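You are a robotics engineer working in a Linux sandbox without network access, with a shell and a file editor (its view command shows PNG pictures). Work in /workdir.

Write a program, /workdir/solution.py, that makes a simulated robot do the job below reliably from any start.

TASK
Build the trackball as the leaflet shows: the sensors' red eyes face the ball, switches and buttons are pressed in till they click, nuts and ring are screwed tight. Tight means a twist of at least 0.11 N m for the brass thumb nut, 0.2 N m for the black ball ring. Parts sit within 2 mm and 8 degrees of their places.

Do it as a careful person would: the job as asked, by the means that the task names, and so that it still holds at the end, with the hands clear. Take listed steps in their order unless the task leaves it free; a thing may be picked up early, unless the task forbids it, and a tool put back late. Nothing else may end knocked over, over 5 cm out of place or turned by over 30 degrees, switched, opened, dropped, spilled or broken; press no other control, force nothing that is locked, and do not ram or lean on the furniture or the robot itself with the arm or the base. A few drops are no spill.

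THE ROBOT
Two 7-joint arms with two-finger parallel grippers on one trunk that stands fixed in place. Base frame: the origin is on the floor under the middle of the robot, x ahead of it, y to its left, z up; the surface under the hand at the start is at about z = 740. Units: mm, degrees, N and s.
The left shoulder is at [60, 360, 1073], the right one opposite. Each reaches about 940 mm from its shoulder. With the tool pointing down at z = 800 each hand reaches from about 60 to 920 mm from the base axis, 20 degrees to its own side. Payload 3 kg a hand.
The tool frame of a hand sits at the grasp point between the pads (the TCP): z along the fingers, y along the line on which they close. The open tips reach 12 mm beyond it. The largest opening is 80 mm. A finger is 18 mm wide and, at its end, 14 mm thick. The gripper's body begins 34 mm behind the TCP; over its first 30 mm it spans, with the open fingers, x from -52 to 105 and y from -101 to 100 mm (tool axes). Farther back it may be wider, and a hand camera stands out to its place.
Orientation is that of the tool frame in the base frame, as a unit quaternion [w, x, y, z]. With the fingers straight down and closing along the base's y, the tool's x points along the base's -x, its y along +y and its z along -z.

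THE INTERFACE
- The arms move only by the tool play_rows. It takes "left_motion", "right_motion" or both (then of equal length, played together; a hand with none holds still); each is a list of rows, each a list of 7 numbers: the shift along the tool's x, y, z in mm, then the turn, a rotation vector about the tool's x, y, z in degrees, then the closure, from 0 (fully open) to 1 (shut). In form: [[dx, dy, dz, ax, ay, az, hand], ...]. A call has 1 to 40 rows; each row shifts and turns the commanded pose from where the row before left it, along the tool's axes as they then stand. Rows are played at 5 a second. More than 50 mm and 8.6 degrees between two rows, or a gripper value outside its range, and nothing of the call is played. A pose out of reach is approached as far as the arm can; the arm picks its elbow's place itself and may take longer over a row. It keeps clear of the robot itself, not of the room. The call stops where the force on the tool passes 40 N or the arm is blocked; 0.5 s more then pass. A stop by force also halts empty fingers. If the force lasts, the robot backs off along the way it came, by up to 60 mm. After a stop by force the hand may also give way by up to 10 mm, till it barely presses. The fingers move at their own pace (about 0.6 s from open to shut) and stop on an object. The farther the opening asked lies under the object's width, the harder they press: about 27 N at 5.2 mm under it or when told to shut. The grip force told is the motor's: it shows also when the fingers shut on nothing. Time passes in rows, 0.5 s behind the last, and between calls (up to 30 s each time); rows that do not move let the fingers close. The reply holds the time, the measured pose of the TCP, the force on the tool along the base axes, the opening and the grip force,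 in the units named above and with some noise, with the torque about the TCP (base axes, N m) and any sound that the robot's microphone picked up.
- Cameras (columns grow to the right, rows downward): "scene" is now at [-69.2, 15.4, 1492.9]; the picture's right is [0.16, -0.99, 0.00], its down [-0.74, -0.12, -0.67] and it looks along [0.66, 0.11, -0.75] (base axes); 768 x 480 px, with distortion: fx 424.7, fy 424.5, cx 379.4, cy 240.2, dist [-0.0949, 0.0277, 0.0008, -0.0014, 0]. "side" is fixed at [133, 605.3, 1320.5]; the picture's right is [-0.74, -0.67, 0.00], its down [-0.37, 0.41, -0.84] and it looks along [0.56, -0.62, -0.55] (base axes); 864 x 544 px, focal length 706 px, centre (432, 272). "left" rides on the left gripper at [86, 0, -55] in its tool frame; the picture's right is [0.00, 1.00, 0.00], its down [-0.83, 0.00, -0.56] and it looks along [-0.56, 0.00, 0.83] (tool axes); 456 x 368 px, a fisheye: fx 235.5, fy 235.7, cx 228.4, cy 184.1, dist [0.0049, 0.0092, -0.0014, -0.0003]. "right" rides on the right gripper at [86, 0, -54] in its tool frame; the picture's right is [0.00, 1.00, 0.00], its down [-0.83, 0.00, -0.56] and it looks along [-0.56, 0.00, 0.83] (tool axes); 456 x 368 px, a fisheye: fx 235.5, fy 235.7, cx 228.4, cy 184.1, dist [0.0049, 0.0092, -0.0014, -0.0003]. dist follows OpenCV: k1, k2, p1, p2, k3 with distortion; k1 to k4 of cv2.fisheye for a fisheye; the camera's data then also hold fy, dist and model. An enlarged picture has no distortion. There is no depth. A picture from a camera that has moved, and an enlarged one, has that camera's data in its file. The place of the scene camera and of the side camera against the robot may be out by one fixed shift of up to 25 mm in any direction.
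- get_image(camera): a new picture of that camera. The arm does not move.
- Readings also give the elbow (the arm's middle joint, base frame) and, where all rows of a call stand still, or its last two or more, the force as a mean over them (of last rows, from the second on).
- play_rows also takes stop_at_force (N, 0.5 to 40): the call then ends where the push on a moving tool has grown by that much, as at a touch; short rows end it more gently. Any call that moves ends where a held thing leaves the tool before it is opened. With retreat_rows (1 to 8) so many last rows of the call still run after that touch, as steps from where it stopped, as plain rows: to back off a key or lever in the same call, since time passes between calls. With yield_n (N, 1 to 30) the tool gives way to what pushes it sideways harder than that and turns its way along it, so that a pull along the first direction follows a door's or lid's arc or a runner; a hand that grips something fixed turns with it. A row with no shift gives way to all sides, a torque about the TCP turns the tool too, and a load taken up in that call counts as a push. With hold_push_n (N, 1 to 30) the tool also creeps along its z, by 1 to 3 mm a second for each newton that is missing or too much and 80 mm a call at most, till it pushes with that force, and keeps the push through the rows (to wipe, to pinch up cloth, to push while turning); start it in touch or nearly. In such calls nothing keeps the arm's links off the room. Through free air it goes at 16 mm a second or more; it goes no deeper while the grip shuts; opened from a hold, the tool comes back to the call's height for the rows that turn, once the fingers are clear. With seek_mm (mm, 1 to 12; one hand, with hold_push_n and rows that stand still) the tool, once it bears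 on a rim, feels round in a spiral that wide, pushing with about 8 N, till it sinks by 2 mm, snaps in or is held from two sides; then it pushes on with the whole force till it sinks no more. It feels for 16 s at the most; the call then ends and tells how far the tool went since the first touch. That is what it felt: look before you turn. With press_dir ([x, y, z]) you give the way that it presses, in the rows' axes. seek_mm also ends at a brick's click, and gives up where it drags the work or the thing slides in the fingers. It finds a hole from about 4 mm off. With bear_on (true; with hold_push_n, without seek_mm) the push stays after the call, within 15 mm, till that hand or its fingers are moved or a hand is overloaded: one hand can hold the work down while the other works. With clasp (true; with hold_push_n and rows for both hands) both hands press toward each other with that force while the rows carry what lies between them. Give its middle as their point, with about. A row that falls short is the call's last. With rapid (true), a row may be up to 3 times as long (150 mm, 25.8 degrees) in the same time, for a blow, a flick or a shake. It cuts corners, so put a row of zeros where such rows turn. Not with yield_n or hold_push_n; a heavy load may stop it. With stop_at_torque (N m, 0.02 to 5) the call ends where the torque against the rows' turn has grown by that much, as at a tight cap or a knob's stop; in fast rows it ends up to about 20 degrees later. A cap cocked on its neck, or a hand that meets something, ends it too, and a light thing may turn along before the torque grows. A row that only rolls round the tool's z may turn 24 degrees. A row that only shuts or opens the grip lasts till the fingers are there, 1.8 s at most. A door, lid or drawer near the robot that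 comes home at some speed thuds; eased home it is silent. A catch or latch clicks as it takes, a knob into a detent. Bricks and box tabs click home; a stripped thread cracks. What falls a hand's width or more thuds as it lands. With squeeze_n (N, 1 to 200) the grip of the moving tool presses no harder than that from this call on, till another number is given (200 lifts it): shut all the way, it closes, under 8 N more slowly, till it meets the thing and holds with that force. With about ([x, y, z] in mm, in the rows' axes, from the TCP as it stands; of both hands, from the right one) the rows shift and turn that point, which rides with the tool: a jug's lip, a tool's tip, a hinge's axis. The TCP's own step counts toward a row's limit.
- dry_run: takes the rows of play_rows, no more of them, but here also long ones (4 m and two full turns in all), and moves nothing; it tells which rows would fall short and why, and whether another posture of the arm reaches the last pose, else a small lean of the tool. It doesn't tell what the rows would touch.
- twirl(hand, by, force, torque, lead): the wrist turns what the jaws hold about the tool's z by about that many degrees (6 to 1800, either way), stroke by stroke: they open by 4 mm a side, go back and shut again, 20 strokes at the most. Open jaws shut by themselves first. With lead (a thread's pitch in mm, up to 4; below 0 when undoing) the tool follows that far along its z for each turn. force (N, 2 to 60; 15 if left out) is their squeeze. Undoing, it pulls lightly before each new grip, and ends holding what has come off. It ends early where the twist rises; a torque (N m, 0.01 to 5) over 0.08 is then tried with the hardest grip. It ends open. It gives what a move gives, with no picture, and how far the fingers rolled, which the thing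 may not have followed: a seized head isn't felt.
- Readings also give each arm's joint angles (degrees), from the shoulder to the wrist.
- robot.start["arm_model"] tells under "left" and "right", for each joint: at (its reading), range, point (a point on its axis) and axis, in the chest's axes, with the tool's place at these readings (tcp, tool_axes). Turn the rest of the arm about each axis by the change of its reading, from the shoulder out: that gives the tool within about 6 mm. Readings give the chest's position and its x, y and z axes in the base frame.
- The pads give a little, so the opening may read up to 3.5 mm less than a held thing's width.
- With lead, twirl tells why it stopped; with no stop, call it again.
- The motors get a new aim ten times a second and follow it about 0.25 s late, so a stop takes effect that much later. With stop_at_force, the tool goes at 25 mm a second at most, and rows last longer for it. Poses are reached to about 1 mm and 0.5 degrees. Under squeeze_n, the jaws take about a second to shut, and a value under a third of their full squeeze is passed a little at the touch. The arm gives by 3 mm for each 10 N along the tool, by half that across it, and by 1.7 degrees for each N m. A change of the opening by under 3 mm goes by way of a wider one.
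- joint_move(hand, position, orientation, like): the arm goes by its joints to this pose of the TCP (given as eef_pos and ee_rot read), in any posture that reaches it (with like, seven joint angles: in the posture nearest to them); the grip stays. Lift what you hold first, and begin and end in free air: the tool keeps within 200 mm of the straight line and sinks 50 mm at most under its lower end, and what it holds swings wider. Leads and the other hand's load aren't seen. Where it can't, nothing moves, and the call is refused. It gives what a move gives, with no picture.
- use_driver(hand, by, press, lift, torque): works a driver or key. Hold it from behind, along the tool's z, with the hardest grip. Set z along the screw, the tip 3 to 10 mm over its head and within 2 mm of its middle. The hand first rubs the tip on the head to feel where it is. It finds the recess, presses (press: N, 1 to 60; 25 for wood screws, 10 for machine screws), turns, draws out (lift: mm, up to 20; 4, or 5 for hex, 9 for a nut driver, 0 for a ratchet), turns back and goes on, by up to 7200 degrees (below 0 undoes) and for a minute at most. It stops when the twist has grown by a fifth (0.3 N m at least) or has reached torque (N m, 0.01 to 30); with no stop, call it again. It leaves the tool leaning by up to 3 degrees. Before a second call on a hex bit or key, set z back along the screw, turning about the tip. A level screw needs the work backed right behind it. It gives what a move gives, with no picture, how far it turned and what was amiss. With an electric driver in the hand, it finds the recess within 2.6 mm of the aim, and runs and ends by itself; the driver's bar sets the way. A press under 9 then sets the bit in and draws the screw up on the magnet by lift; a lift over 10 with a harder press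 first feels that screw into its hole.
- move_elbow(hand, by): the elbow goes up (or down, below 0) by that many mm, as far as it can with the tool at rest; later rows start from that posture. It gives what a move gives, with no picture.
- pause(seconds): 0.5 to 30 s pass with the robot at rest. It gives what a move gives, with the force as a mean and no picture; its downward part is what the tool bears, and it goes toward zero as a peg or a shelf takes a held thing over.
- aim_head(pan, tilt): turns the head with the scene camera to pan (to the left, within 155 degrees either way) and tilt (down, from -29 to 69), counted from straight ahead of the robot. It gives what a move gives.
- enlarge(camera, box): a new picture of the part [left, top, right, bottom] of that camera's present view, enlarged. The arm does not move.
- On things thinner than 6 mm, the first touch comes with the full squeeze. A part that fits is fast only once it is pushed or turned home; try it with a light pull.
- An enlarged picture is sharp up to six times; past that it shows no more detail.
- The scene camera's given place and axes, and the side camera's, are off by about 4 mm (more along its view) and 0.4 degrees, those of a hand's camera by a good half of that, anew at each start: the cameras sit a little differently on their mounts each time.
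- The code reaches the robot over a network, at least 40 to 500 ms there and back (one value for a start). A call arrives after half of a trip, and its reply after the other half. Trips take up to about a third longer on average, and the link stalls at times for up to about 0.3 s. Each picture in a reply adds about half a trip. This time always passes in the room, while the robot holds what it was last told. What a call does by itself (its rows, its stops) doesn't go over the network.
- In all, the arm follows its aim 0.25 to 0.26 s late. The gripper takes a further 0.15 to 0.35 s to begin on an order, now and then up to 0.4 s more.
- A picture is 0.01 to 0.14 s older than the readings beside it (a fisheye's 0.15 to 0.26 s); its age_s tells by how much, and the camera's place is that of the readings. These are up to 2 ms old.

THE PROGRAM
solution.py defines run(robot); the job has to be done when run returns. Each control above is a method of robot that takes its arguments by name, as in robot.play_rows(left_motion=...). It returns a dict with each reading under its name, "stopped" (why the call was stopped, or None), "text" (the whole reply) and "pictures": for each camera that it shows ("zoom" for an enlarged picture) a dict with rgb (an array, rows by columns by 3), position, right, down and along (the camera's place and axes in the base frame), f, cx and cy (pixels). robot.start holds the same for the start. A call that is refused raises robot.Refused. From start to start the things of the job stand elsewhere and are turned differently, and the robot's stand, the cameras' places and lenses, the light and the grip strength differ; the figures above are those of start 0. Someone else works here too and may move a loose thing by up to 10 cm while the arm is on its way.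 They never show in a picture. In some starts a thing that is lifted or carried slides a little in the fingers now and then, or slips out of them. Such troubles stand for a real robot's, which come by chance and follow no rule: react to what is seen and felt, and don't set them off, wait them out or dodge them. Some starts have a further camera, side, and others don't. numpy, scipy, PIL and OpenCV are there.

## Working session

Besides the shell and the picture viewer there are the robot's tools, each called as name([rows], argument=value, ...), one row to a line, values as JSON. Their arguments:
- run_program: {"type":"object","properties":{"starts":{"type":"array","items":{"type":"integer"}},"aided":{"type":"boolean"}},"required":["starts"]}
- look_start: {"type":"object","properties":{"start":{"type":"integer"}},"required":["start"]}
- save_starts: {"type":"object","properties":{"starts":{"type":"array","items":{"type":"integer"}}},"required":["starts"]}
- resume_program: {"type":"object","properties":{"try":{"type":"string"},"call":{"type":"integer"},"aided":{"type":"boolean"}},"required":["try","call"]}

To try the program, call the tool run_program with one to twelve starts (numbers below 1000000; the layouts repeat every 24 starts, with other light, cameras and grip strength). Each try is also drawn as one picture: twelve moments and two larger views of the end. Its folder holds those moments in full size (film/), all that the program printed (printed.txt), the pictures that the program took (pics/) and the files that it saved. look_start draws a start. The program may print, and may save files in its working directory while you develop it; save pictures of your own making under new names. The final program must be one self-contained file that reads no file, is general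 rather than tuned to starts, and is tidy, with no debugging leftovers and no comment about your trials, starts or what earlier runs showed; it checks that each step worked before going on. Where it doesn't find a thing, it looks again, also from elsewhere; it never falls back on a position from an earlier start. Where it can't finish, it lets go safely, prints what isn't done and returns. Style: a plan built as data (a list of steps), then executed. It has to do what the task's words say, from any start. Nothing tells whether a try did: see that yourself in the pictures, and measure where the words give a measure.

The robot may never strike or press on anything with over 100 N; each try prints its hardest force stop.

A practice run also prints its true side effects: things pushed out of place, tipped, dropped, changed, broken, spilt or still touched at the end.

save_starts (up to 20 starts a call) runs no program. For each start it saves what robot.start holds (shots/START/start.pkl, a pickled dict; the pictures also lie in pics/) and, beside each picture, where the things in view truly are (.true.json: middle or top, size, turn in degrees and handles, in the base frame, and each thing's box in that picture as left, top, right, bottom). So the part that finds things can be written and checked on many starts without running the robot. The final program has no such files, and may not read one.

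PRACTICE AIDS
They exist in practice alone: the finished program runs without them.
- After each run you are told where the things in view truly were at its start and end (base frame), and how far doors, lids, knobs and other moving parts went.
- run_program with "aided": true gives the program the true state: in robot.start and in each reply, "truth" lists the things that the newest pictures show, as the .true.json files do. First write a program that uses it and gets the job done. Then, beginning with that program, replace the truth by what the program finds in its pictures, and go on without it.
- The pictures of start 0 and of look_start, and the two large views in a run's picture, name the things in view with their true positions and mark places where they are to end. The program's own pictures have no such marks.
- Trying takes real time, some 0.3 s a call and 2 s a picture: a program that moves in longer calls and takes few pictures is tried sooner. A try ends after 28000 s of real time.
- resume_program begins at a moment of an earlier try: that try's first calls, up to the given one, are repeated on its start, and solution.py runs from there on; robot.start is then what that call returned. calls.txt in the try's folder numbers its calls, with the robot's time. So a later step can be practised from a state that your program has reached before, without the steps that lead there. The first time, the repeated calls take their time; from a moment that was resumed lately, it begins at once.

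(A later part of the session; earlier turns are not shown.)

```bash
cd /workdir/dev; ls; cat mkp.sh; wc -l src/*; cat src/a_geom.py src/b_models.py
```

```text
Ms.pkl
an4.py
an4b.py
base0.json
base1.json
cal.pkl
dump.py
e1.py
e10.py
e11.py
e12.py
e13.py
e2.py
e3.py
e4.py
e5.py
e6.py
e7.py
e8.py
e9.py
fing.py
fit0.py
fitbase.py
fitbase2.py
fitparts.py
grip.py
meas.py
meas2.py
mk.sh
mkp.sh
mont.py
mounts.pkl
o0.txt
o5.txt
perview.pkl
pm.py
prog.py
sheet.py
src
t1.py
t10.py
t11.py
t12.py
t13.py
t2.py
t3.py
t4.py
t5.py
t6.py
t7.py
t8.py
t8x.py
t9.py
tl.py
vt.py
xlib.py
#!/bin/bash
# builds dev/prog.py from dev/src/*.py
cat /workdir/dev/src/[a-y]_*.py > /workdir/dev/prog.py
  180 src/a_geom.py
  182 src/b_models.py
  251 src/c_vision.py
  143 src/d_hand.py
  217 src/e_bench.py
  158 src/f_planner.py
  425 src/g_assembler.py
   31 src/h_plan.py
 1587 total
"""Builds the trackball with two arms, guided by the cameras on the hands.

Units are mm, degrees, N and N m; a pose is a 4 x 4 matrix. The file reads from the bottom up:
PLAN lists the steps of the leaflet, Assembler carries them out, Planner chooses grips and paths,
Bench keeps track of where things are, Hand drives one arm, and the functions at the top measure
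poses by fitting the outlines of simple solid models to pictures.
"""
import copy
from collections import Counter
from dataclasses import dataclass
from functools import lru_cache
from itertools import chain

import cv2
import numpy as np
from numpy.linalg import inv, norm
from scipy.spatial import ConvexHull
from scipy.spatial.transform import Rotation


# ---------------------------------------------------------------- frames

X, Y, Z = np.eye(3)


def frame(rotation=np.eye(3), origin=(0, 0, 0)):
    pose = np.eye(4)
    pose[:3, :3], pose[:3, 3] = rotation, origin
    return pose


def shift(x=0, y=0, z=0):
    return frame(origin=(x, y, z))


def turn(axis, degrees=1):
    return frame(cv2.Rodrigues(np.radians(np.asarray(axis, float) * degrees))[0])


def about(point, motion):
    """The motion, carried out about a point instead of the origin."""
    return shift(*point) @ motion @ shift(*-point)


def moved(pose, points):
    return points @ np.swapaxes(pose[..., :3, :3], -1, -2) + pose[..., None, :3, 3]


def rotation_vector(pose):
    return Rotation.from_matrix(pose[..., :3, :3]).as_rotvec(degrees=True)


def angle(a, b):
    return np.degrees(np.arctan2(norm(np.cross(a, b), axis=-1), np.sum(a * b, -1)))


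def swing(a, b):
    """The shortest turn that takes direction a to direction b."""
    return turn(unit(np.cross(a, b)), angle(a, b))


def heading(vector):
    return np.degrees(np.arctan2(vector[..., 1], vector[..., 0]))


def unit(vector):
    return vector / max(norm(vector), 1e-9)


def wrap(degrees):
    return (degrees + 180) % 360 - 180


def spins(step, span=360):
    return [turn(Z, a) for a in np.arange(0, span, step)]


# ---------------------------------------------------------------- solid models

def box(x0, x1, y0, y1, z0, z1):
    return np.array([(x, y, z) for x in (x0, x1) for y in (y0, y1) for z in (z0, z1)], float)


def lathe(*profile, sides=24):
    a = np.arange(sides) * 2 * np.pi / sides
    return np.vstack([np.c_[r * np.cos(a), r * np.sin(a), np.full(sides, z)] for r, z in profile])


def disc(radius, z, x=0, y=0):
    return lathe((radius, z - 0.1), (radius, z), sides=32 if radius > 10 else 16) + (x, y, 0)


def sphere(radius, count=300):
    z = np.linspace(-1, 1, count)
    a = np.arange(count) * np.pi * (3 - np.sqrt(5))
    return radius * np.c_[np.sqrt(1 - z * z) * np.cos(a), np.sqrt(1 - z * z) * np.sin(a), z]


def slab(half_x, half_y, radius, z0, z1):
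    corners = lathe((radius, z0), (radius, z1), sides=16 if radius > 2 else 4)
    spread = box(radius - half_x, half_x - radius, radius - half_y, half_y - radius, 0, 0)[::2]
    points = (corners[:, None] + spread).reshape(-1, 3)
    return points[ConvexHull(points).vertices]


# How a solid differs from what lies round it: weights on log R, G and B, of which the best counts.
LIGHT, DARK = (0.4, 0.4, 0.2), (-0.2, -0.6, -0.2)
TONES = {
    "light": [LIGHT, (1, 0, 0), (1, 0, 0)],
    "groove": [LIGHT, (1, 0, 0), (1, 0, 0)],
    "raised": [LIGHT] * 3,
    "dark": [DARK] * 3,
    "hole": [DARK] * 3,
    "gap": [(-1.5, 2, -0.5), LIGHT, LIGHT],
    "green": [(-1.2, 1.2, 0)] * 3,
    "blue": [(-0.3, -0.7, 1)] * 3,
    "teal": [(-1, 0.2, 0.8)] * 3,
    "red": [(1, -0.7, -0.3)] * 3,
    "yellow": [(0.7, 0.3, -1)] * 3,
    "grey": [(1, -1.4, 0.4), (0.16, 0.16, 0.08), (-0.16, -0.16, -0.08)],
    "black": [(1.5, -2, 0.5), DARK, DARK],
    "white": [LIGHT, (0.8, 0.8, 0.4), (1, -1.4, 0.4)],
    "unseen": [(0, 0, 0)] * 3,
}


class Shape:
    """Convex solids, each given as its corner points and a tone."""

    def __init__(self, solids):
        faces = [np.unique(ConvexHull(points).equations.round(4), axis=0) for points, _ in solids]
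        self.points = np.vstack([points for points, _ in solids])
        self.planes = np.vstack(faces)
        self.point_counts = [len(points) for points, _ in solids]
        self.plane_counts = [len(planes) for planes in faces]
        self.tones = [tone for _, tone in solids]
        self.up = Z

    def at(self, pose):
        other = copy.copy(self)
        normals = self.planes[:, :3] @ pose[:3, :3].T
        other.planes = np.c_[normals, self.planes[:, 3] - normals @ pose[:3, 3]]
        other.points, other.up = moved(pose, self.points), pose[:3, :3] @ self.up
        return other

    def plus(self, others):
        total = copy.copy(self)
        for other in others:
            total.points = np.vstack([total.points, other.points])
            total.planes = np.vstack([total.planes, other.planes])
            total.point_counts = total.point_counts + other.point_counts
            total.plane_counts = total.plane_counts + other.plane_counts
            total.tones = total.tones + other.tones
        return total

    def solids(self):
        """The corner points and the planes of each solid."""
        return zip(np.split(self.points, np.cumsum(self.point_counts)[:-1]),
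                   np.split(self.planes, np.cumsum(self.plane_counts)[:-1]))

    def skin(self, spacing):
        """Points spread over the surface."""
        found = [self.points]
        for points, planes in self.solids():
            lines = [np.linspace(a, b, int((b - a) / spacing) + 2) for a, b in zip(points.min(0), points.max(0))]
            cloud = np.stack(np.meshgrid(*lines), -1).reshape(-1, 3)
            outside = (cloud @ planes[:, :3].T + planes[:, 3]).max(1)
            found.append(cloud[(outside < 0.1) & (outside > -0.6 * spacing)])
        return np.vstack(found)

    def first_hit(self, origin, rays):
        """For each ray the solid that it meets first (-1 for none) and how far along."""
        slope = (self.planes[:, :3] @ rays.T).astype(np.float32) + 1e-12
        reach = -(self.planes[:, :3] @ origin + self.planes[:, 3]).astype(np.float32)[:, None] / slope
        starts = np.cumsum([0] + self.plane_counts[:-1])
        enter = np.maximum.reduceat(np.where(slope < 0, reach, 0), starts)
        leave = np.minimum.reduceat(np.where(slope > 0, reach, np.inf), starts)
        enter[enter >= leave] = np.inf
        distance = enter.min(0)
        return np.where(np.isfinite(distance), enter.argmin(0), -1), distance


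def gripper(opening, inner=None):
    """The gripper in its tool frame, fingers first. With inner, the pads fill the way that they close."""
    near = (opening if inner is None else inner) / 2 + 0.1
    half, fingers = opening / 2, []
    tip = [(x * side, z) for x, z in ((8.6, -5.6), (8.6, 8.1), (7.55, 10.55), (5.1, 11.6)) for side in (1, -1)]
    arm = ((8.1, -5.6), (15.8, -5.6), (17.3, -25), (29.4, -25), (17.3, -35), (29.4, -35))
    for side in (1, -1):
        fingers += [(np.array([(x, side * y, z) for x, z in tip for y in (near, half + 9.6)]), "dark"),
                    (np.array([(x, side * (half + y), z) for x, z in tip for y in (9.6, 14.4)]), "unseen"),
                    (np.array([(x, side * (half + y), z) for y, z in arm for x in (8.6, -8.6)]), "unseen")]
    return Shape(fingers)


PALM = Shape([(box(-24, 24, -101, 101, -100, -35), "unseen")])
HAND_BODY = PALM.plus([Shape([
    (box(-52, -24, -17, 17, -82, -44), "unseen"),
    (np.array([(x, y, z) for x, z in ((24, -50), (87, -46), (105, -72), (24, -95)) for y in (-14, 14)]), "unseen"),
    (lathe((50, -100), (60, -260), sides=12), "unseen")])])


def roller_cradles(height, tone):
    walls = [box(-9.9, 9.9, 17.6, 18.9, 0, height), box(7.65, 9.9, 11.5, 18.9, 0, height),
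             box(-9.9, -7.65, 11.5, 18.9, 0, height), box(-9.9, 9.9, 11.5, 18.9, 0, 3.2)]
    return Shape([(wall * (1, side, 1), tone) for wall in walls for side in (1, -1)])


def wheel_fork(height, tone):
    return Shape([(box(-5.4, 5.4, 6 * side, 14 * side, 0, height), tone) for side in (1, -1)])


def round_ball(bearing, radius):
    """A frame on the chassis at this bearing and distance from the ball's axis, its x pointing outward."""
    return shift(26) @ turn(Z, bearing) @ shift(radius)


# The chassis, from the middle of its plate's top, with x toward the ball.
PLATE_HEIGHT = 12.4
STUDS = [(-67, 0), (66, 38), (66, -38)]
SOCKETS = [(-34, 30), (-34, -30)]
POST = Shape([(lathe((4.5, 0), (4.5, 22), sides=16), "dark"),
              (lathe((2.5, 22), (2.5, 31.5), (1.5, 32.5), sides=12), "grey")])
CHASSIS = Shape([(slab(78.7, 50.7, 9.2, -9.6, 0), "dark"), (slab(22, 45, 2, 0, 0.3) + (-32, 0, 0), "green")]).plus(
    [Shape([(box(-7.3, 7.3, -12.25, 12.25, 0, 5.8), "raised")]).at(shift(*place)) for place in SOCKETS]
    + [Shape([(box(-6.45, 6.45, -11.35, 11.35, 0, 8.7), "raised")]).at(round_ball(a, 36.9)) for a in (60, -60)]
    + [roller_cradles(11.4, "raised").at(round_ball(a, 20.5)) for a in (0, 120, 240)]
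    + [wheel_fork(20.2, "raised").at(shift(-34))]
    + [POST.at(shift(*place)) for place in STUDS])

# The work board, from the point on its mat under the wheel's holder.
TABLE_HEIGHT, MAT_THICKNESS = 740, 7
ON_ITS_SIDE = turn(X, 90)
RACKS = {"roller": [shift(x, 0, 11.8) @ ON_ITS_SIDE for x in (-68, -116, -164)],
         "wheel": [shift(0, 0, 15.8) @ ON_ITS_SIDE]}
HOLDERS = Shape([(slab(42, 18, 5, 0, 9.6) + (-95, 87, 0), "dark"), (slab(20, 20, 5, 0, 7.7) + (1, 87, 0), "dark")]).plus(
    [roller_cradles(10.6, "dark").at(shift(rack[0, 3])) for rack in RACKS["roller"]] + [wheel_fork(19.4, "dark")])
MAT = Shape([(slab(250, 280, 8, -MAT_THICKNESS, 0) + (40, -118, 0), "green")])
RIMS = Shape([(box(-205, 285, y - 3.5, y + 3.5, 0, 4.5), "unseen") for y in (158.5, -394.5)])
LEAFLET = Shape([(np.array([(x, y, z) for x, z in ((93, 0), (237, 260), (290, 260), (290, 0)) for y in (-330, 94)]),
                  "unseen")])
BOARD = HOLDERS.plus([MAT, RIMS, LEAFLET])


# ---------------------------------------------------------------- the parts

DOWN = turn(Y, 180)
HALF_TURNS = [np.eye(4), turn(Z, 180), turn(X, 180), turn(Y, 180)]


def tilts(step, most):
    """Turns that point z evenly in all directions up to this far from upright."""
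    counts = {a: max(1, round(360 * np.sin(np.radians(a)) / step)) for a in np.arange(0, most + 1, step)}
    return [spin @ turn(X, a) for a, count in counts.items() for spin in spins(360 / count)]


@dataclass(frozen=True, eq=False)
class Grip:
    pose: np.ndarray       # the tool's axes at the point of the part that lies between the pads
    width: float
    depth: float = 8       # how far beyond the TCP that point lies
    fitting: bool = True   # whether the part can be fitted in this grip
    lean: float = 180      # how far the tool may swing about the line on which it closes
    cost: float = 0


@dataclass(frozen=True, eq=False)
class Kind:
    """A kind of part. Its frame lies in its middle, or in the top of the cover."""
    name: str
    count: int
    shape: Shape
    grips: list
    attitudes: list    # the orientations to try when looking for it
    rests: list        # its directions that may point up when it is set down, the fitted one first
    same: list         # turns that make no difference
    colour: tuple = () # if it has a clear one: the range of hue, the least saturation and brightness
    is_round: bool = True

    @property
    def radius(self):
        return norm(self.shape.points, axis=1).max()

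    def tilt(self, pose):
        """How far the part is from the attitude in which it is fitted."""
        return 0 if self.name == "ball" else abs(angle(pose[:3, 2], Z) - angle(self.rests[0], Z))

    def squared(self, pose):
        """The same pose, with a round part rolled so that its y points as high as it can."""
        if self.name == "ball":
            return shift(*pose[:3, 3])
        return pose @ turn(Z, heading(pose[2]) - 90) if self.is_round else pose

    def nearest(self, seat, pose):
        """Of all poses in which the part sits in a seat, the one nearest to this pose."""
        if self.name == "ball":
            return frame(pose[:3, :3], seat[:3, 3])
        twins = [seat @ twin for twin in self.same]
        if self.is_round:
            twins = [frame((swing(pose[:3, 2], twin[:3, 2]) @ pose)[:3, :3], seat[:3, 3]) for twin in twins]
        return min(twins, key=lambda twin: norm(rotation_vector(inv(twin) @ pose)))


def block_grips(height, across_x, across_y):
    square = [Grip(shift(z=z) @ turn(Z, yaw) @ DOWN, width, fitting=z > 0)
              for z in (height, -2) for yaw, width in ((90, across_x), (0, across_y))]
    width = lambda yaw: across_x * abs(np.sin(np.radians(yaw))) + across_y * np.cos(np.radians(yaw))
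    return square + [Grip(turn(Z, yaw) @ DOWN, width(yaw), fitting=False, cost=40) for yaw in (-60, -30, 30, 60)]


UPRIGHT = [np.eye(4)]
BLOCK_RESTS = [Z, X, -X, Y, -Y, -Z]
BLOCK_ATTITUDES = ([spin @ rest for rest in (np.eye(4), turn(X, 90), turn(Y, 90)) for spin in spins(10, 180)]
                   + [tilt @ spin for tilt in tilts(22.5, 90)[1:] for spin in spins(22.5, 180)])

ROLLER = Kind(
    "roller", 3,
    Shape([(lathe((5, -11.2), (5, 11.2)), "grey")]
          + [(lathe((6.7, 11.2), (7, 11.5), (7, 15.6), (6.7, 15.9)) * (1, 1, end), "grey") for end in (1, -1)]),
    [Grip(turn(X, 90) @ turn(Z, 90), 10, 7, lean=0)],
    [spin @ ON_ITS_SIDE for spin in spins(10, 180)] + tilts(15, 75), [Y], HALF_TURNS[::2])
WHEEL = Kind(
    "wheel", 1,
    Shape([(lathe((13, -4.5), (14, -3.5), (14, 3.5), (13, 4.5), sides=32), "grey"),
           (lathe((2.5, -10.8), (2.5, 10.8), sides=12), "light"), (disc(9.5, 4.6), "white"), (disc(9.5, -4.5), "white")]),
    [Grip(shift(y=10) @ turn(X, 90), 9, lean=0), Grip(turn(X, 90) @ turn(Z, 90), 28, fitting=False)],
    ROLLER.attitudes, [Y], HALF_TURNS[::2])
SENSOR = Kind(
    "sensor", 2,
    Shape([(slab(8.9, 3.9, 0.35, -10.1, 10.1), "blue"),
           (np.array([(x, y, z) for x, y in ((-4, 2.6), (4, 2.6), (0, -3)) for z in (10.1, 10.2)]), "light"),
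           (moved(shift(0, -3.9, 3.6) @ turn(X, 90), lathe((3.8, 0), (3.8, 0.45), sides=16)), "red")]),
    block_grips(7.5, 18, 8), BLOCK_ATTITUDES, BLOCK_RESTS, UPRIGHT, (203, 250, 0.36, 40), is_round=False)
SWITCH = Kind(
    "switch", 2,
    Shape([(slab(9.8, 4.8, 0.3, -7.2, 7.1), "teal"), (box(-2.4, 2.4, -1.4, 1.4, 7.1, 8.6), "light"),
           (box(-7, 7, -3, 3, -8.5, -7.2), "unseen")]),
    block_grips(3, 20, 10), BLOCK_ATTITUDES, BLOCK_RESTS, HALF_TURNS[:2], (172, 200, 0.42, 115), is_round=False)
COVER = Kind(
    "cover", 1,
    Shape([(slab(79.1, 51.1, 9.1, -23.4, 0), "white"), (lathe((24.5, 0), (24.5, 3.3), sides=32) + (26, 0, 0), "unseen"),
           (disc(22.7, 3.4, 26), "hole"), (box(-48.45, -19.55, -6, 6, 0, 0.1), "hole"),
           (box(-72, 72, -44, 44, -25.5, -23.4), "unseen")]
          + [(disc(2.95, 0.1, *place), "hole") for place in STUDS]
          + [(disc(12.15, 0.1, *place), "hole") for place in SOCKETS]),
    [Grip(shift(26, y, -3) @ DOWN, 30, lean=12) for y in (35.8, -35.8)], spins(5), [Z], UPRIGHT, is_round=False)
NUT = Kind(
    "nut", 3,
    Shape([(lathe((5.8, -9.1), (5.8, -3)), "yellow"), (lathe((5.8, -3), (8.9, -0.9), (8.9, 7.9), (5.2, 9)), "yellow")]),
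    [Grip(shift(z=3.5) @ DOWN, 17.8)], tilts(15, 180), [Z, Y, -Z], UPRIGHT, (25, 85, 0.22, 35))
BALL = Kind(
    "ball", 1, Shape([(sphere(21.85), "yellow")]), [Grip(DOWN, 44, 6)], UPRIGHT, [Z], UPRIGHT, (25, 70, 0.45, 90))
RING = Kind(
    "ring", 1,
    Shape([(lathe((29.4, -5), (29.4, 3.2), sides=48), "black"), (disc(20.8, 3.3), "gap")]),
    [Grip(DOWN, 58.5, 8.2, lean=36)], tilts(12, 36), [Z], UPRIGHT)
BUTTON = Kind(
    "button", 2,
    Shape([(lathe((10, -8.7), (11.65, -7), (11.65, -1.5)), "red"),
           (lathe((13.55, -1.5), (13.85, -1.2), (13.85, 7.25), (12.5, 8.8), sides=32), "red"), (disc(10.2, 8.9), "groove")]),
    [Grip(shift(z=3.5) @ DOWN, 27.8)], tilts(15, 180), [Z, Y, -Z], UPRIGHT, (-20, 18, 0.4, 70))
KINDS = [COVER, BALL, RING, BUTTON, SENSOR, SWITCH, NUT, WHEEL, ROLLER]
```

```bash
cd /workdir/dev; cat src/c_vision.py src/d_hand.py
```

```text
# ---------------------------------------------------------------- measuring in pictures

class View:
    """A picture without distortion, with its camera's pose and the gripper that blocks part of it."""

    def __init__(self, rgb, pose, focal, centre, blockers=()):
        self.rgb, self.pose, self.focal, self.centre = rgb, pose, focal, np.asarray(centre, float)
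        self.blockers = list(blockers)
        self.origin = pose[:3, 3]
        self.size = np.array(rgb.shape[1::-1])
        self.smooth = cv2.GaussianBlur(rgb.astype(np.float32), (0, 0), 0.8) + 20

    def local(self, points):
        return (points - self.origin) @ self.pose[:3, :3]

    def project(self, points):
        local = self.local(points)
        return self.focal * local[..., :2] / np.maximum(local[..., 2:], 1) + self.centre

    def rays(self, pixels):
        return np.c_[(pixels - self.centre) / self.focal, np.ones(len(pixels))] @ self.pose[:3, :3].T

    def at_height(self, pixels, z):
        rays = self.rays(pixels)
        return self.origin + rays * (z - self.origin[2]) / rays[:, 2:]

    def scale(self, points):
        """Pixels per mm at these points."""
        return self.focal / np.maximum(self.local(points)[..., 2], 1)

    def shows(self, pixels, border=4):
        return np.all((pixels > border) & (pixels < self.size - 1 - border), -1)

    def sample(self, pixels):
        pixels = pixels.astype(np.float32)
        return cv2.remap(self.smooth, pixels[..., 0], pixels[..., 1], cv2.INTER_LINEAR,
                         borderMode=cv2.BORDER_REPLICATE)

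    def matrix(self):
        """From directions in the base frame to homogeneous pixels."""
        return np.vstack([np.c_[self.focal * np.eye(2), self.centre], Z]) @ self.pose[:3, :3].T

    def silhouette(self, shapes, grown=0):
        """The pixels that these shapes cover, grown by some pixels."""
        mask = np.zeros(self.rgb.shape[:2], np.uint8)
        for shape in shapes:
            for points, _ in shape.solids():
                cv2.fillConvexPoly(mask, cv2.convexHull(self.project(points).astype(np.int32)), 1)
        return cv2.dilate(mask, np.ones((2 * grown + 1,) * 2)) > 0


def mosaic(tiles):
    """Joins pictures taken from one place into one that looks straight down. Returns it and its valid pixels."""
    origin, zoom = tiles[0].origin, 1.2
    rgb, valid = np.zeros((840, 1100, 3), np.float32), np.zeros((840, 1100), bool)
    layout = (frame((turn(Z, 90) @ DOWN)[:3, :3], origin), zoom * (origin[2] - TABLE_HEIGHT),
              (550, zoom * (980 - origin[0])), tiles[0].blockers)
    blank = View(rgb, *layout)
    for tile in tiles:
        layers = np.dstack([tile.rgb, ~tile.silhouette(tile.blockers, 8)]).astype(np.float32)
        layers = cv2.warpPerspective(layers, blank.matrix() @ inv(tile.matrix()), blank.size)
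        shown = layers[..., 3] > 0.99
        shared = shown & valid
        gain = np.median((rgb[shared] + 1) / (layers[shared][:, :3] + 1)) if shared.any() else 1
        rgb[shown & ~valid] = gain * layers[shown & ~valid][:, :3]
        valid |= shown
    rgb[~valid] = np.median(rgb[valid], axis=0)
    return View(rgb, *layout), valid


def blobs(mask, radius):
    """The pixels at which a mask has spots of about this radius, each with a score of up to 1."""
    inner, outer = (cv2.GaussianBlur(mask.astype(np.float32), (0, 0), k * radius) for k in (0.45, 1.3))
    score = (inner - 1.6 * outer) / 0.5
    peaks = (score > 0.2) & (score == cv2.dilate(score, np.ones((int(radius) | 1,) * 2)))
    return np.argwhere(peaks)[:, ::-1], score[peaks]


def outline(view, shape, scenery, spacing, clipped=True):
    """Points on the visible outlines of a shape's solids, with their normals in the picture and tones."""
    points, normals, owners = [], [], []
    for index, (solid, _) in enumerate(shape.solids()):
        if shape.tones[index] == "unseen" or view.local(solid)[:, 2].min() < 10:
            continue
        pixels = view.project(solid)
        ring = cv2.convexHull(pixels.astype(np.float32), returnPoints=False)[:, 0]
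        ring = np.append(ring, ring[0])
        sides = np.diff(pixels[ring], axis=0)
        lengths = np.hypot(*sides.T) + 1e-9
        ends = np.cumsum(lengths)
        along = np.arange(spacing / 2, ends[-1], spacing)
        side = np.searchsorted(ends, along)
        rest = ((ends[side] - along) / lengths[side])[:, None]
        points.append(solid[ring[side]] * rest + solid[ring[side + 1]] * (1 - rest))
        normals.append(sides[side, ::-1] * (1, -1) / lengths[side, None])
        owners.append(np.full(len(side), index))
    if not points:
        return np.zeros((0, 3)), np.zeros((0, 2)), np.zeros(0, str)
    points, normals, owners = np.vstack(points), np.vstack(normals), np.concatenate(owners)
    if clipped:
        keep = view.shows(view.project(points))
        points, normals, owners = points[keep], normals[keep], owners[keep]
    pixels, scale = view.project(points), view.scale(points)
    everything = shape.plus(scenery)
    tones = np.array(everything.tones + ["nothing"])
    inner, _ = everything.first_hit(view.origin, view.rays(pixels - normals * 0.1 * scale[:, None]))
    outer, depth = everything.first_hit(view.origin, view.rays(pixels + normals * (1 + scale[:, None] / 3)))
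    drop = depth - view.focal / scale
    keep = (inner == owners) & (tones[outer] != tones[owners]) & (drop > np.where(tones[owners] == "raised", 2, -4))
    wall = np.sum((view.project(points - shape.up) - pixels) * normals, 1) < -0.1 * scale
    keep &= ~(wall & np.isin(tones[owners], ("hole", "gap")))
    return points[keep], normals[keep], tones[owners[keep]]


def find_edges(view, pixels, normals, tones, reach):
    """How far along each normal the matching edge lies, in pixels, and whether there is one."""
    steps = np.arange(-np.ceil(reach) - 3, np.ceil(reach) + 3.5)
    line = pixels[:, None] + steps[:, None] * normals[:, None]
    across = 1.5 * normals[:, None, ::-1] * (1, -1)
    colours = (view.sample(line - across) + view.sample(line) + view.sample(line + across)) / 3
    weights = np.array([TONES[tone] for tone in tones], np.float32).transpose(0, 2, 1)
    drop = (np.log(colours[:, 1:-3] / colours[:, 3:-1]) @ weights).max(2)
    here = drop[:, 1:-1]
    peaks = np.where((here >= drop[:, :-2]) & (here > drop[:, 2:]), here, 0)
    best = np.argmax(peaks * np.exp(-0.8 * (steps[3:-3] / reach) ** 2), 1)
    near = colours[np.arange(len(best))[:, None], best[:, None] + np.arange(7)]
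    slope = (((near[:, :-2] - near[:, 2:]) / near[:, 3:4]) @ weights).max(2).clip(1e-4) ** 3
    offset = steps[3:-3][best] + slope @ np.arange(-2, 3) / slope.sum(1)
    return offset, peaks[np.arange(len(best)), best] > 0.05


@dataclass
class Fit:
    pose: np.ndarray
    matched: int
    total: int

    @property
    def quality(self):
        return self.matched / (self.total + 4)

    @property
    def merit(self):
        return self.matched - 0.55 * self.total


def refine(views, shape, pose, doubt, reaches, scenery=(), axes=np.eye(3), spacing=7):
    """Moves a pose till the shape's outlines lie on the edges in the views.

    doubt holds how far the pose may be out: three shifts and three turns, along the given axes.
    reaches holds, for each round, how far in mm an edge is looked for. Besides the pose, the fit
    allows for outlines that look a little fat, and for a small drift of all views but the last.
    """
    drifts = np.repeat([0.003 * norm(view.origin - pose[:3, 3]) for view in views[:-1]] + [0.01], 2)
    stiffness = np.diag(1 / np.square([*doubt[:3], *np.radians(doubt[3:]), 0.08, *drifts]))
    state = np.zeros(len(stiffness))
    matched = total = 0
    for reach in reaches:
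        placed, seen, total = shape.at(pose), [], 0
        for index, view in enumerate(views):
            points, normals, tones = outline(view, placed, [*view.blockers, *scenery], spacing)
            total += len(points)
            if len(points):
                slack = np.zeros((len(points), len(state) - 6))
                slack[:, 0], slack[:, 1 + 2 * index:3 + 2 * index] = 1, normals
                scale = np.median(view.scale(points))
                pixels = view.project(points) + normals * scale * (slack @ state[6:])[:, None]
                offset, found = find_edges(view, pixels, normals, tones, max(reach * scale, 2.5))
                edges = pixels + offset[:, None] * normals
                seen.append((view, scale, *(a[found] for a in (moved(inv(pose), points), normals, edges, slack))))
        for softness in (0.5, 0.3, 0.2):
            matrix, vector, matched = stiffness.copy(), -stiffness @ state, 0
            for view, scale, local, normals, edges, slack in seen:
                points = moved(pose, local)
                pixels = view.project(points)
                misfit = np.sum((edges - pixels) * normals, 1) / view.scale(points) - slack @ state[6:]
                inward = -np.sum(normals * (pixels - view.centre), 1) / view.focal
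                push = np.c_[normals, inward] @ view.pose[:3, :3].T
                slopes = np.c_[push @ axes, np.cross(points - pose[:3, 3], push) @ axes, slack]
                trust = 1 / (1 + (misfit / max(softness * reach, 0.15, 0.5 / scale)) ** 2) ** 2
                trust *= min(scale, 6) ** 2 * 40 / (len(points) + 20)
                matrix += (slopes.T * trust) @ slopes
                vector += (slopes.T * trust) @ misfit
                matched += np.sum(abs(misfit) < 0.2 + 0.8 / scale)
            step = np.linalg.solve(matrix, vector)
            state += step
            pose = shift(*axes @ step[:3]) @ about(pose[:3, 3], turn(axes @ np.degrees(step[3:6]))) @ pose
    return Fit(pose, int(matched), total)


def grid(centre, spans, step):
    lines = [c + step * np.arange(-(span // step), span // step + 1) for c, span in zip(centre, spans)]
    return np.stack(np.meshgrid(*lines), -1).reshape(-1, 3)


def edge_maps(view, zoom, corner, size):
    """A function that tells, for a tone and one of 16 directions, where a shrunk picture has such edges."""
    small = cv2.resize(view.smooth, None, fx=zoom, fy=zoom, interpolation=cv2.INTER_AREA)
    small = cv2.warpAffine(small, np.c_[np.eye(2), -corner], tuple(size), borderMode=cv2.BORDER_REPLICATE)
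    slopes = np.stack([cv2.Sobel(np.log(small), cv2.CV_32F, dx, 1 - dx, scale=0.25) for dx in (1, 0)])

    @lru_cache(maxsize=None)
    def edge_map(tone, direction):
        dx, dy = slopes @ np.array(sorted(set(TONES[tone])), np.float32).T
        strength = np.hypot(dx, dy) + 1e-6
        cosine = -(dx * np.cos(direction * np.pi / 8) + dy * np.sin(direction * np.pi / 8)) / strength
        response = (cosine.clip(0) ** 6 * np.tanh(strength / 0.25)).max(2).astype(np.float32)
        return (response + cv2.dilate(response, np.ones((3, 3)))) / 2

    return edge_map


def search(views, shape, turns, centres, step, overhead=False):
    """For each of these orientations of a shape its likeliest centre, as poses, the best first."""
    radius, anchor = norm(shape.points, axis=1).max(), centres.mean(0)
    scores = np.zeros((len(turns), len(centres)), np.float32)
    for view in views:
        if overhead:
            anchor[:2] = view.origin[:2]
        zoom = 1 / (view.scale(anchor) * step)
        spacing = min(radius / 9, 2 * step) * view.scale(anchor)
        margin = int(2 * radius / step) + 4
        spots = np.round((view.project(centres) + 0.5) * zoom - 0.5).astype(int)
        low = spots.min(0)
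        columns, rows = np.ptp(spots, axis=0) + 1
        edge_map = edge_maps(view, zoom, low - margin, np.array([columns, rows]) + 2 * margin)
        for score, rotation in zip(scores, turns):
            points, normals, tones = outline(view, shape.at(shift(*anchor) @ rotation), [], spacing, False)
            points, normals, tones = (a[tones != "groove"] for a in (points, normals, tones))
            offsets = np.round((view.project(points) - view.project(anchor)) * zoom).astype(int) + margin
            directions = np.round(heading(normals) / 22.5).astype(int) % 16
            votes = np.zeros((rows, columns), np.float32)
            for (x, y), tone, direction in zip(offsets.clip(0, 2 * margin), tones, directions):
                votes += edge_map(tone, direction)[y:y + rows, x:x + columns]
            score += votes[spots[:, 1] - low[1], spots[:, 0] - low[0]] / (len(points) + 4)
    return [shift(*centres[scores[i].argmax()]) @ turns[i] for i in np.argsort(-scores.max(1))]


def recognise(views, kind, guess, span, scenery=()):
    """The best pose of a part of this kind within span of a guess, whichever way it lies."""
    step = max(1.3, kind.radius / 30, 1.2 / max(view.scale(guess) for view in views))
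    fit_from = lambda pose, reaches: refine(views, kind.shape, pose, (5, 5, 5, 12, 12, 12), reaches, scenery)
    poses = search(views, kind.shape, kind.attitudes, grid(guess, (span, span, 10), step), step)
    poses = poses[:3] + [pose for pose in poses[3:] if kind.tilt(pose) < 35][:1] + [
        pose for pose in poses[3:] if 35 < kind.tilt(pose) < 100][:1]
    best = max((fit_from(pose, (2 * step, 1.5 * step, step, 0.6)) for pose in poses), key=lambda fit: fit.merit)
    if kind.attitudes is BLOCK_ATTITUDES:
        best = max((fit_from(best.pose @ flip, (1.2, 0.6)) for flip in HALF_TURNS), key=lambda fit: fit.merit)
    return best


# ---------------------------------------------------------------- one arm

class Setback(Exception):
    """Something did not go as planned; the message tells what was seen or felt."""


def tool_yaw(pose):
    upright = pose @ DOWN
    return np.degrees(np.arctan2(upright[..., 1, 0] - upright[..., 0, 1], upright[..., 0, 0] + upright[..., 1, 1]))


def tool_tilt(pose):
    return angle(pose[..., :3, 2], -Z)


class Hand:
    """An arm with its gripper and the camera on it."""
    WINDING = 150    # how far the wrist is wound either way from the middle of its range

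    def __init__(self, robot, side):
        self.robot, self.side = robot, side
        self.sign = 1 if side == "left" else -1
        self.shoulder = np.array([60, 360 * self.sign, 1073])
        self.reply, self.lens = robot.start, robot.start["pictures"][side]
        axes = Rotation.from_matrix(np.c_[self.lens["right"], self.lens["down"], self.lens["along"]])
        self.mount = inv(self.pose) @ frame(axes.as_matrix(), self.lens["position"])
        self.calibrated = self.clicked = False
        self.aim, self.opening = self.pose, self.width
        self.load = self.hold = None    # the thing in the fingers and its pose in the tool frame

    @property
    def pose(self):
        w, *vector = self.reply[f"{self.side}_ee_rot"]
        return frame(Rotation.from_quat([*vector, w]).as_matrix(), self.reply[f"{self.side}_eef_pos"])

    @property
    def width(self):
        return float(np.clip(self.reply[f"{self.side}_width"], 0, 80))

    def middle_yaw(self, pose):
        return heading(pose[..., :3, 3] - self.shoulder) - 45 * self.sign

    def winding(self, pose):
        return wrap(tool_yaw(pose) - self.middle_yaw(pose))

    def stretch(self, pose):
        """The distance from shoulder to wrist."""
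        along = pose[..., :3, 2]
        wrist = pose[..., :3, 3] - 207 * along - self.shoulder
        return np.hypot(np.sum(wrist * along, -1), norm(np.cross(wrist, along), axis=-1) - 88)

    def reaches(self, pose):
        """Whether the pose is within the arm's range, short of where the other hand waits."""
        return ((abs(self.stretch(pose) - 505) < 200) & (abs(self.winding(pose)) <= self.WINDING)
                & (pose[..., 1, 3] * self.sign > -200))

    def path(self, start, end, step=40, sweep=7):
        """The poses from start to end, with the wrist going round the way that its range allows."""
        a, b = (np.r_[pose[:3, 3], rotation_vector(swing(-Z, pose[:3, 2])), self.middle_yaw(pose) + self.winding(pose)]
                for pose in (start, end))
        count = int(max(norm((b - a)[:3]) / step, norm((b - a)[3:]) / sweep)) + 1
        return [shift(*v[:3]) @ turn(v[3:6]) @ turn(Z, v[6]) @ DOWN for v in np.linspace(a, b, count + 1)[1:]]

    def rows(self, poses):
        changes = inv([self.aim, *poses[:-1]]) @ poses
        return np.c_[changes[:, :3, 3], rotation_vector(changes), np.full(len(poses), 1 - self.opening / 80)].tolist()

    def play(self, rows, aim, **options):
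        """Plays rows that lead to an aim. Returns why they were stopped, if they were."""
        try:
            for first in range(0, len(rows), 40):
                self.reply = self.robot.play_rows(**{f"{self.side}_motion": rows[first:first + 40]}, **options)
                self.clicked |= "snap" in self.reply["text"]
                if self.reply["stopped"]:
                    break
        except self.robot.Refused as refusal:
            self.aim = self.pose
            raise Setback(f"a move was refused: {refusal}")
        miss = inv(aim) @ self.pose
        far = self.reply["stopped"] or max(*abs(miss[:3, 3]), *abs(rotation_vector(miss))) > 1.2
        self.aim = self.pose if far else aim @ shift(*0.3 * miss[:3, 3]) @ turn(rotation_vector(miss), 0.3)
        return self.reply["stopped"]

    def move(self, *goals, step=40, rest=0, **options):
        poses = [pose for start, end in zip([self.aim, *goals], goals) for pose in self.path(start, end, step)]
        return self.play(self.rows(poses + poses[-1:] * rest), goals[-1], **options)

    def go(self, *goals, **options):
        """A move on which nothing should be met."""
        for way in (goals, goals[-1:]):
            stop = self.move(*way, **options)
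            if stop:
                raise Setback(f"the {self.side} hand was stopped: {stop}")
            miss = inv(goals[-1]) @ self.pose
            if max(norm(miss[:3, 3]), norm(rotation_vector(miss))) < 3:
                return
        raise Setback(f"the {self.side} hand fell short of its aim")

    def lift(self, height, **options):
        self.go(shift(z=min(height, 6)) @ self.aim, shift(z=min(height, 16)) @ self.aim, shift(z=height) @ self.aim,
                **options)

    def roll(self, degrees, rate=22.5, **options):
        """Turns about the tool's z, clockwise from above."""
        count = int(abs(degrees) / rate) + 1
        rows = [[0, 0, 0, 0, 0, float(degrees / count), 1 - self.opening / 80]] * count
        return self.play(rows, self.aim @ turn(Z, degrees), **options)

    def set_fingers(self, opening, squeeze=200):
        self.opening = float(min(opening, 80))
        self.play([[0, 0, 0, 0, 0, 0, 1 - self.opening / 80]], self.aim, squeeze_n=squeeze)

    def let_go(self, slack):
        self.load = self.hold = None
        self.set_fingers(self.width + slack)

    def can_get_to(self, goals):
        """Asks the robot whether the arm can follow a way, which the simple test of range can't tell for a steep lean."""
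        poses = [pose for start, end in zip([self.aim, *goals], goals) for pose in self.path(start, end, 80, 20)]
        reply = self.robot.dry_run(**{f"{self.side}_motion": self.rows(poses)[:40]})
        return "short" not in reply["text"].replace("none", "")

    def look(self, point, radius):
        """An enlarged picture of what lies within a radius of a point."""
        camera, lens = self.pose @ self.mount, self.lens
        local, size = (point - camera[:3, 3]) @ camera[:3, :3], np.array(lens["rgb"].shape[1::-1])
        half = np.clip(lens["f"] * np.arctan(radius / norm(local)), 40, 130) * size / size[0]
        middle = (lens["cx"], lens["cy"]) + lens["f"] * np.radians(angle(local, Z)) * unit(local[:2])
        middle = middle.clip(half, size - half)
        corners = [int(value) for value in (*middle - half, *middle + half)]
        picture = self.robot.enlarge(camera=self.side, box=corners)["pictures"]["zoom"]
        blockers = [gripper(self.width).plus([PALM]).at(self.pose)]
        return View(picture["rgb"], camera, picture["f"], (picture["cx"] - 0.5, picture["cy"] - 0.5), blockers)

    def calibrate(self):
        """Finds how the camera truly sits, from where it sees its own open fingers."""
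        seen, mount = self.look(self.pose[:3, 3], 57), self.mount
        fit = refine([View(seen.rgb, mount, seen.focal, seen.centre)], gripper(self.width).at(inv(mount)), mount,
                     (2.5, 2.5, 5, 0.15, 0.15, 0.2), (6, 4, 3, 2, 1, 0.6, 0.6), axes=mount[:3, :3], spacing=4)
        if fit.quality > 0.6:
            self.mount, self.calibrated = mount @ inv(fit.pose) @ mount, True
```

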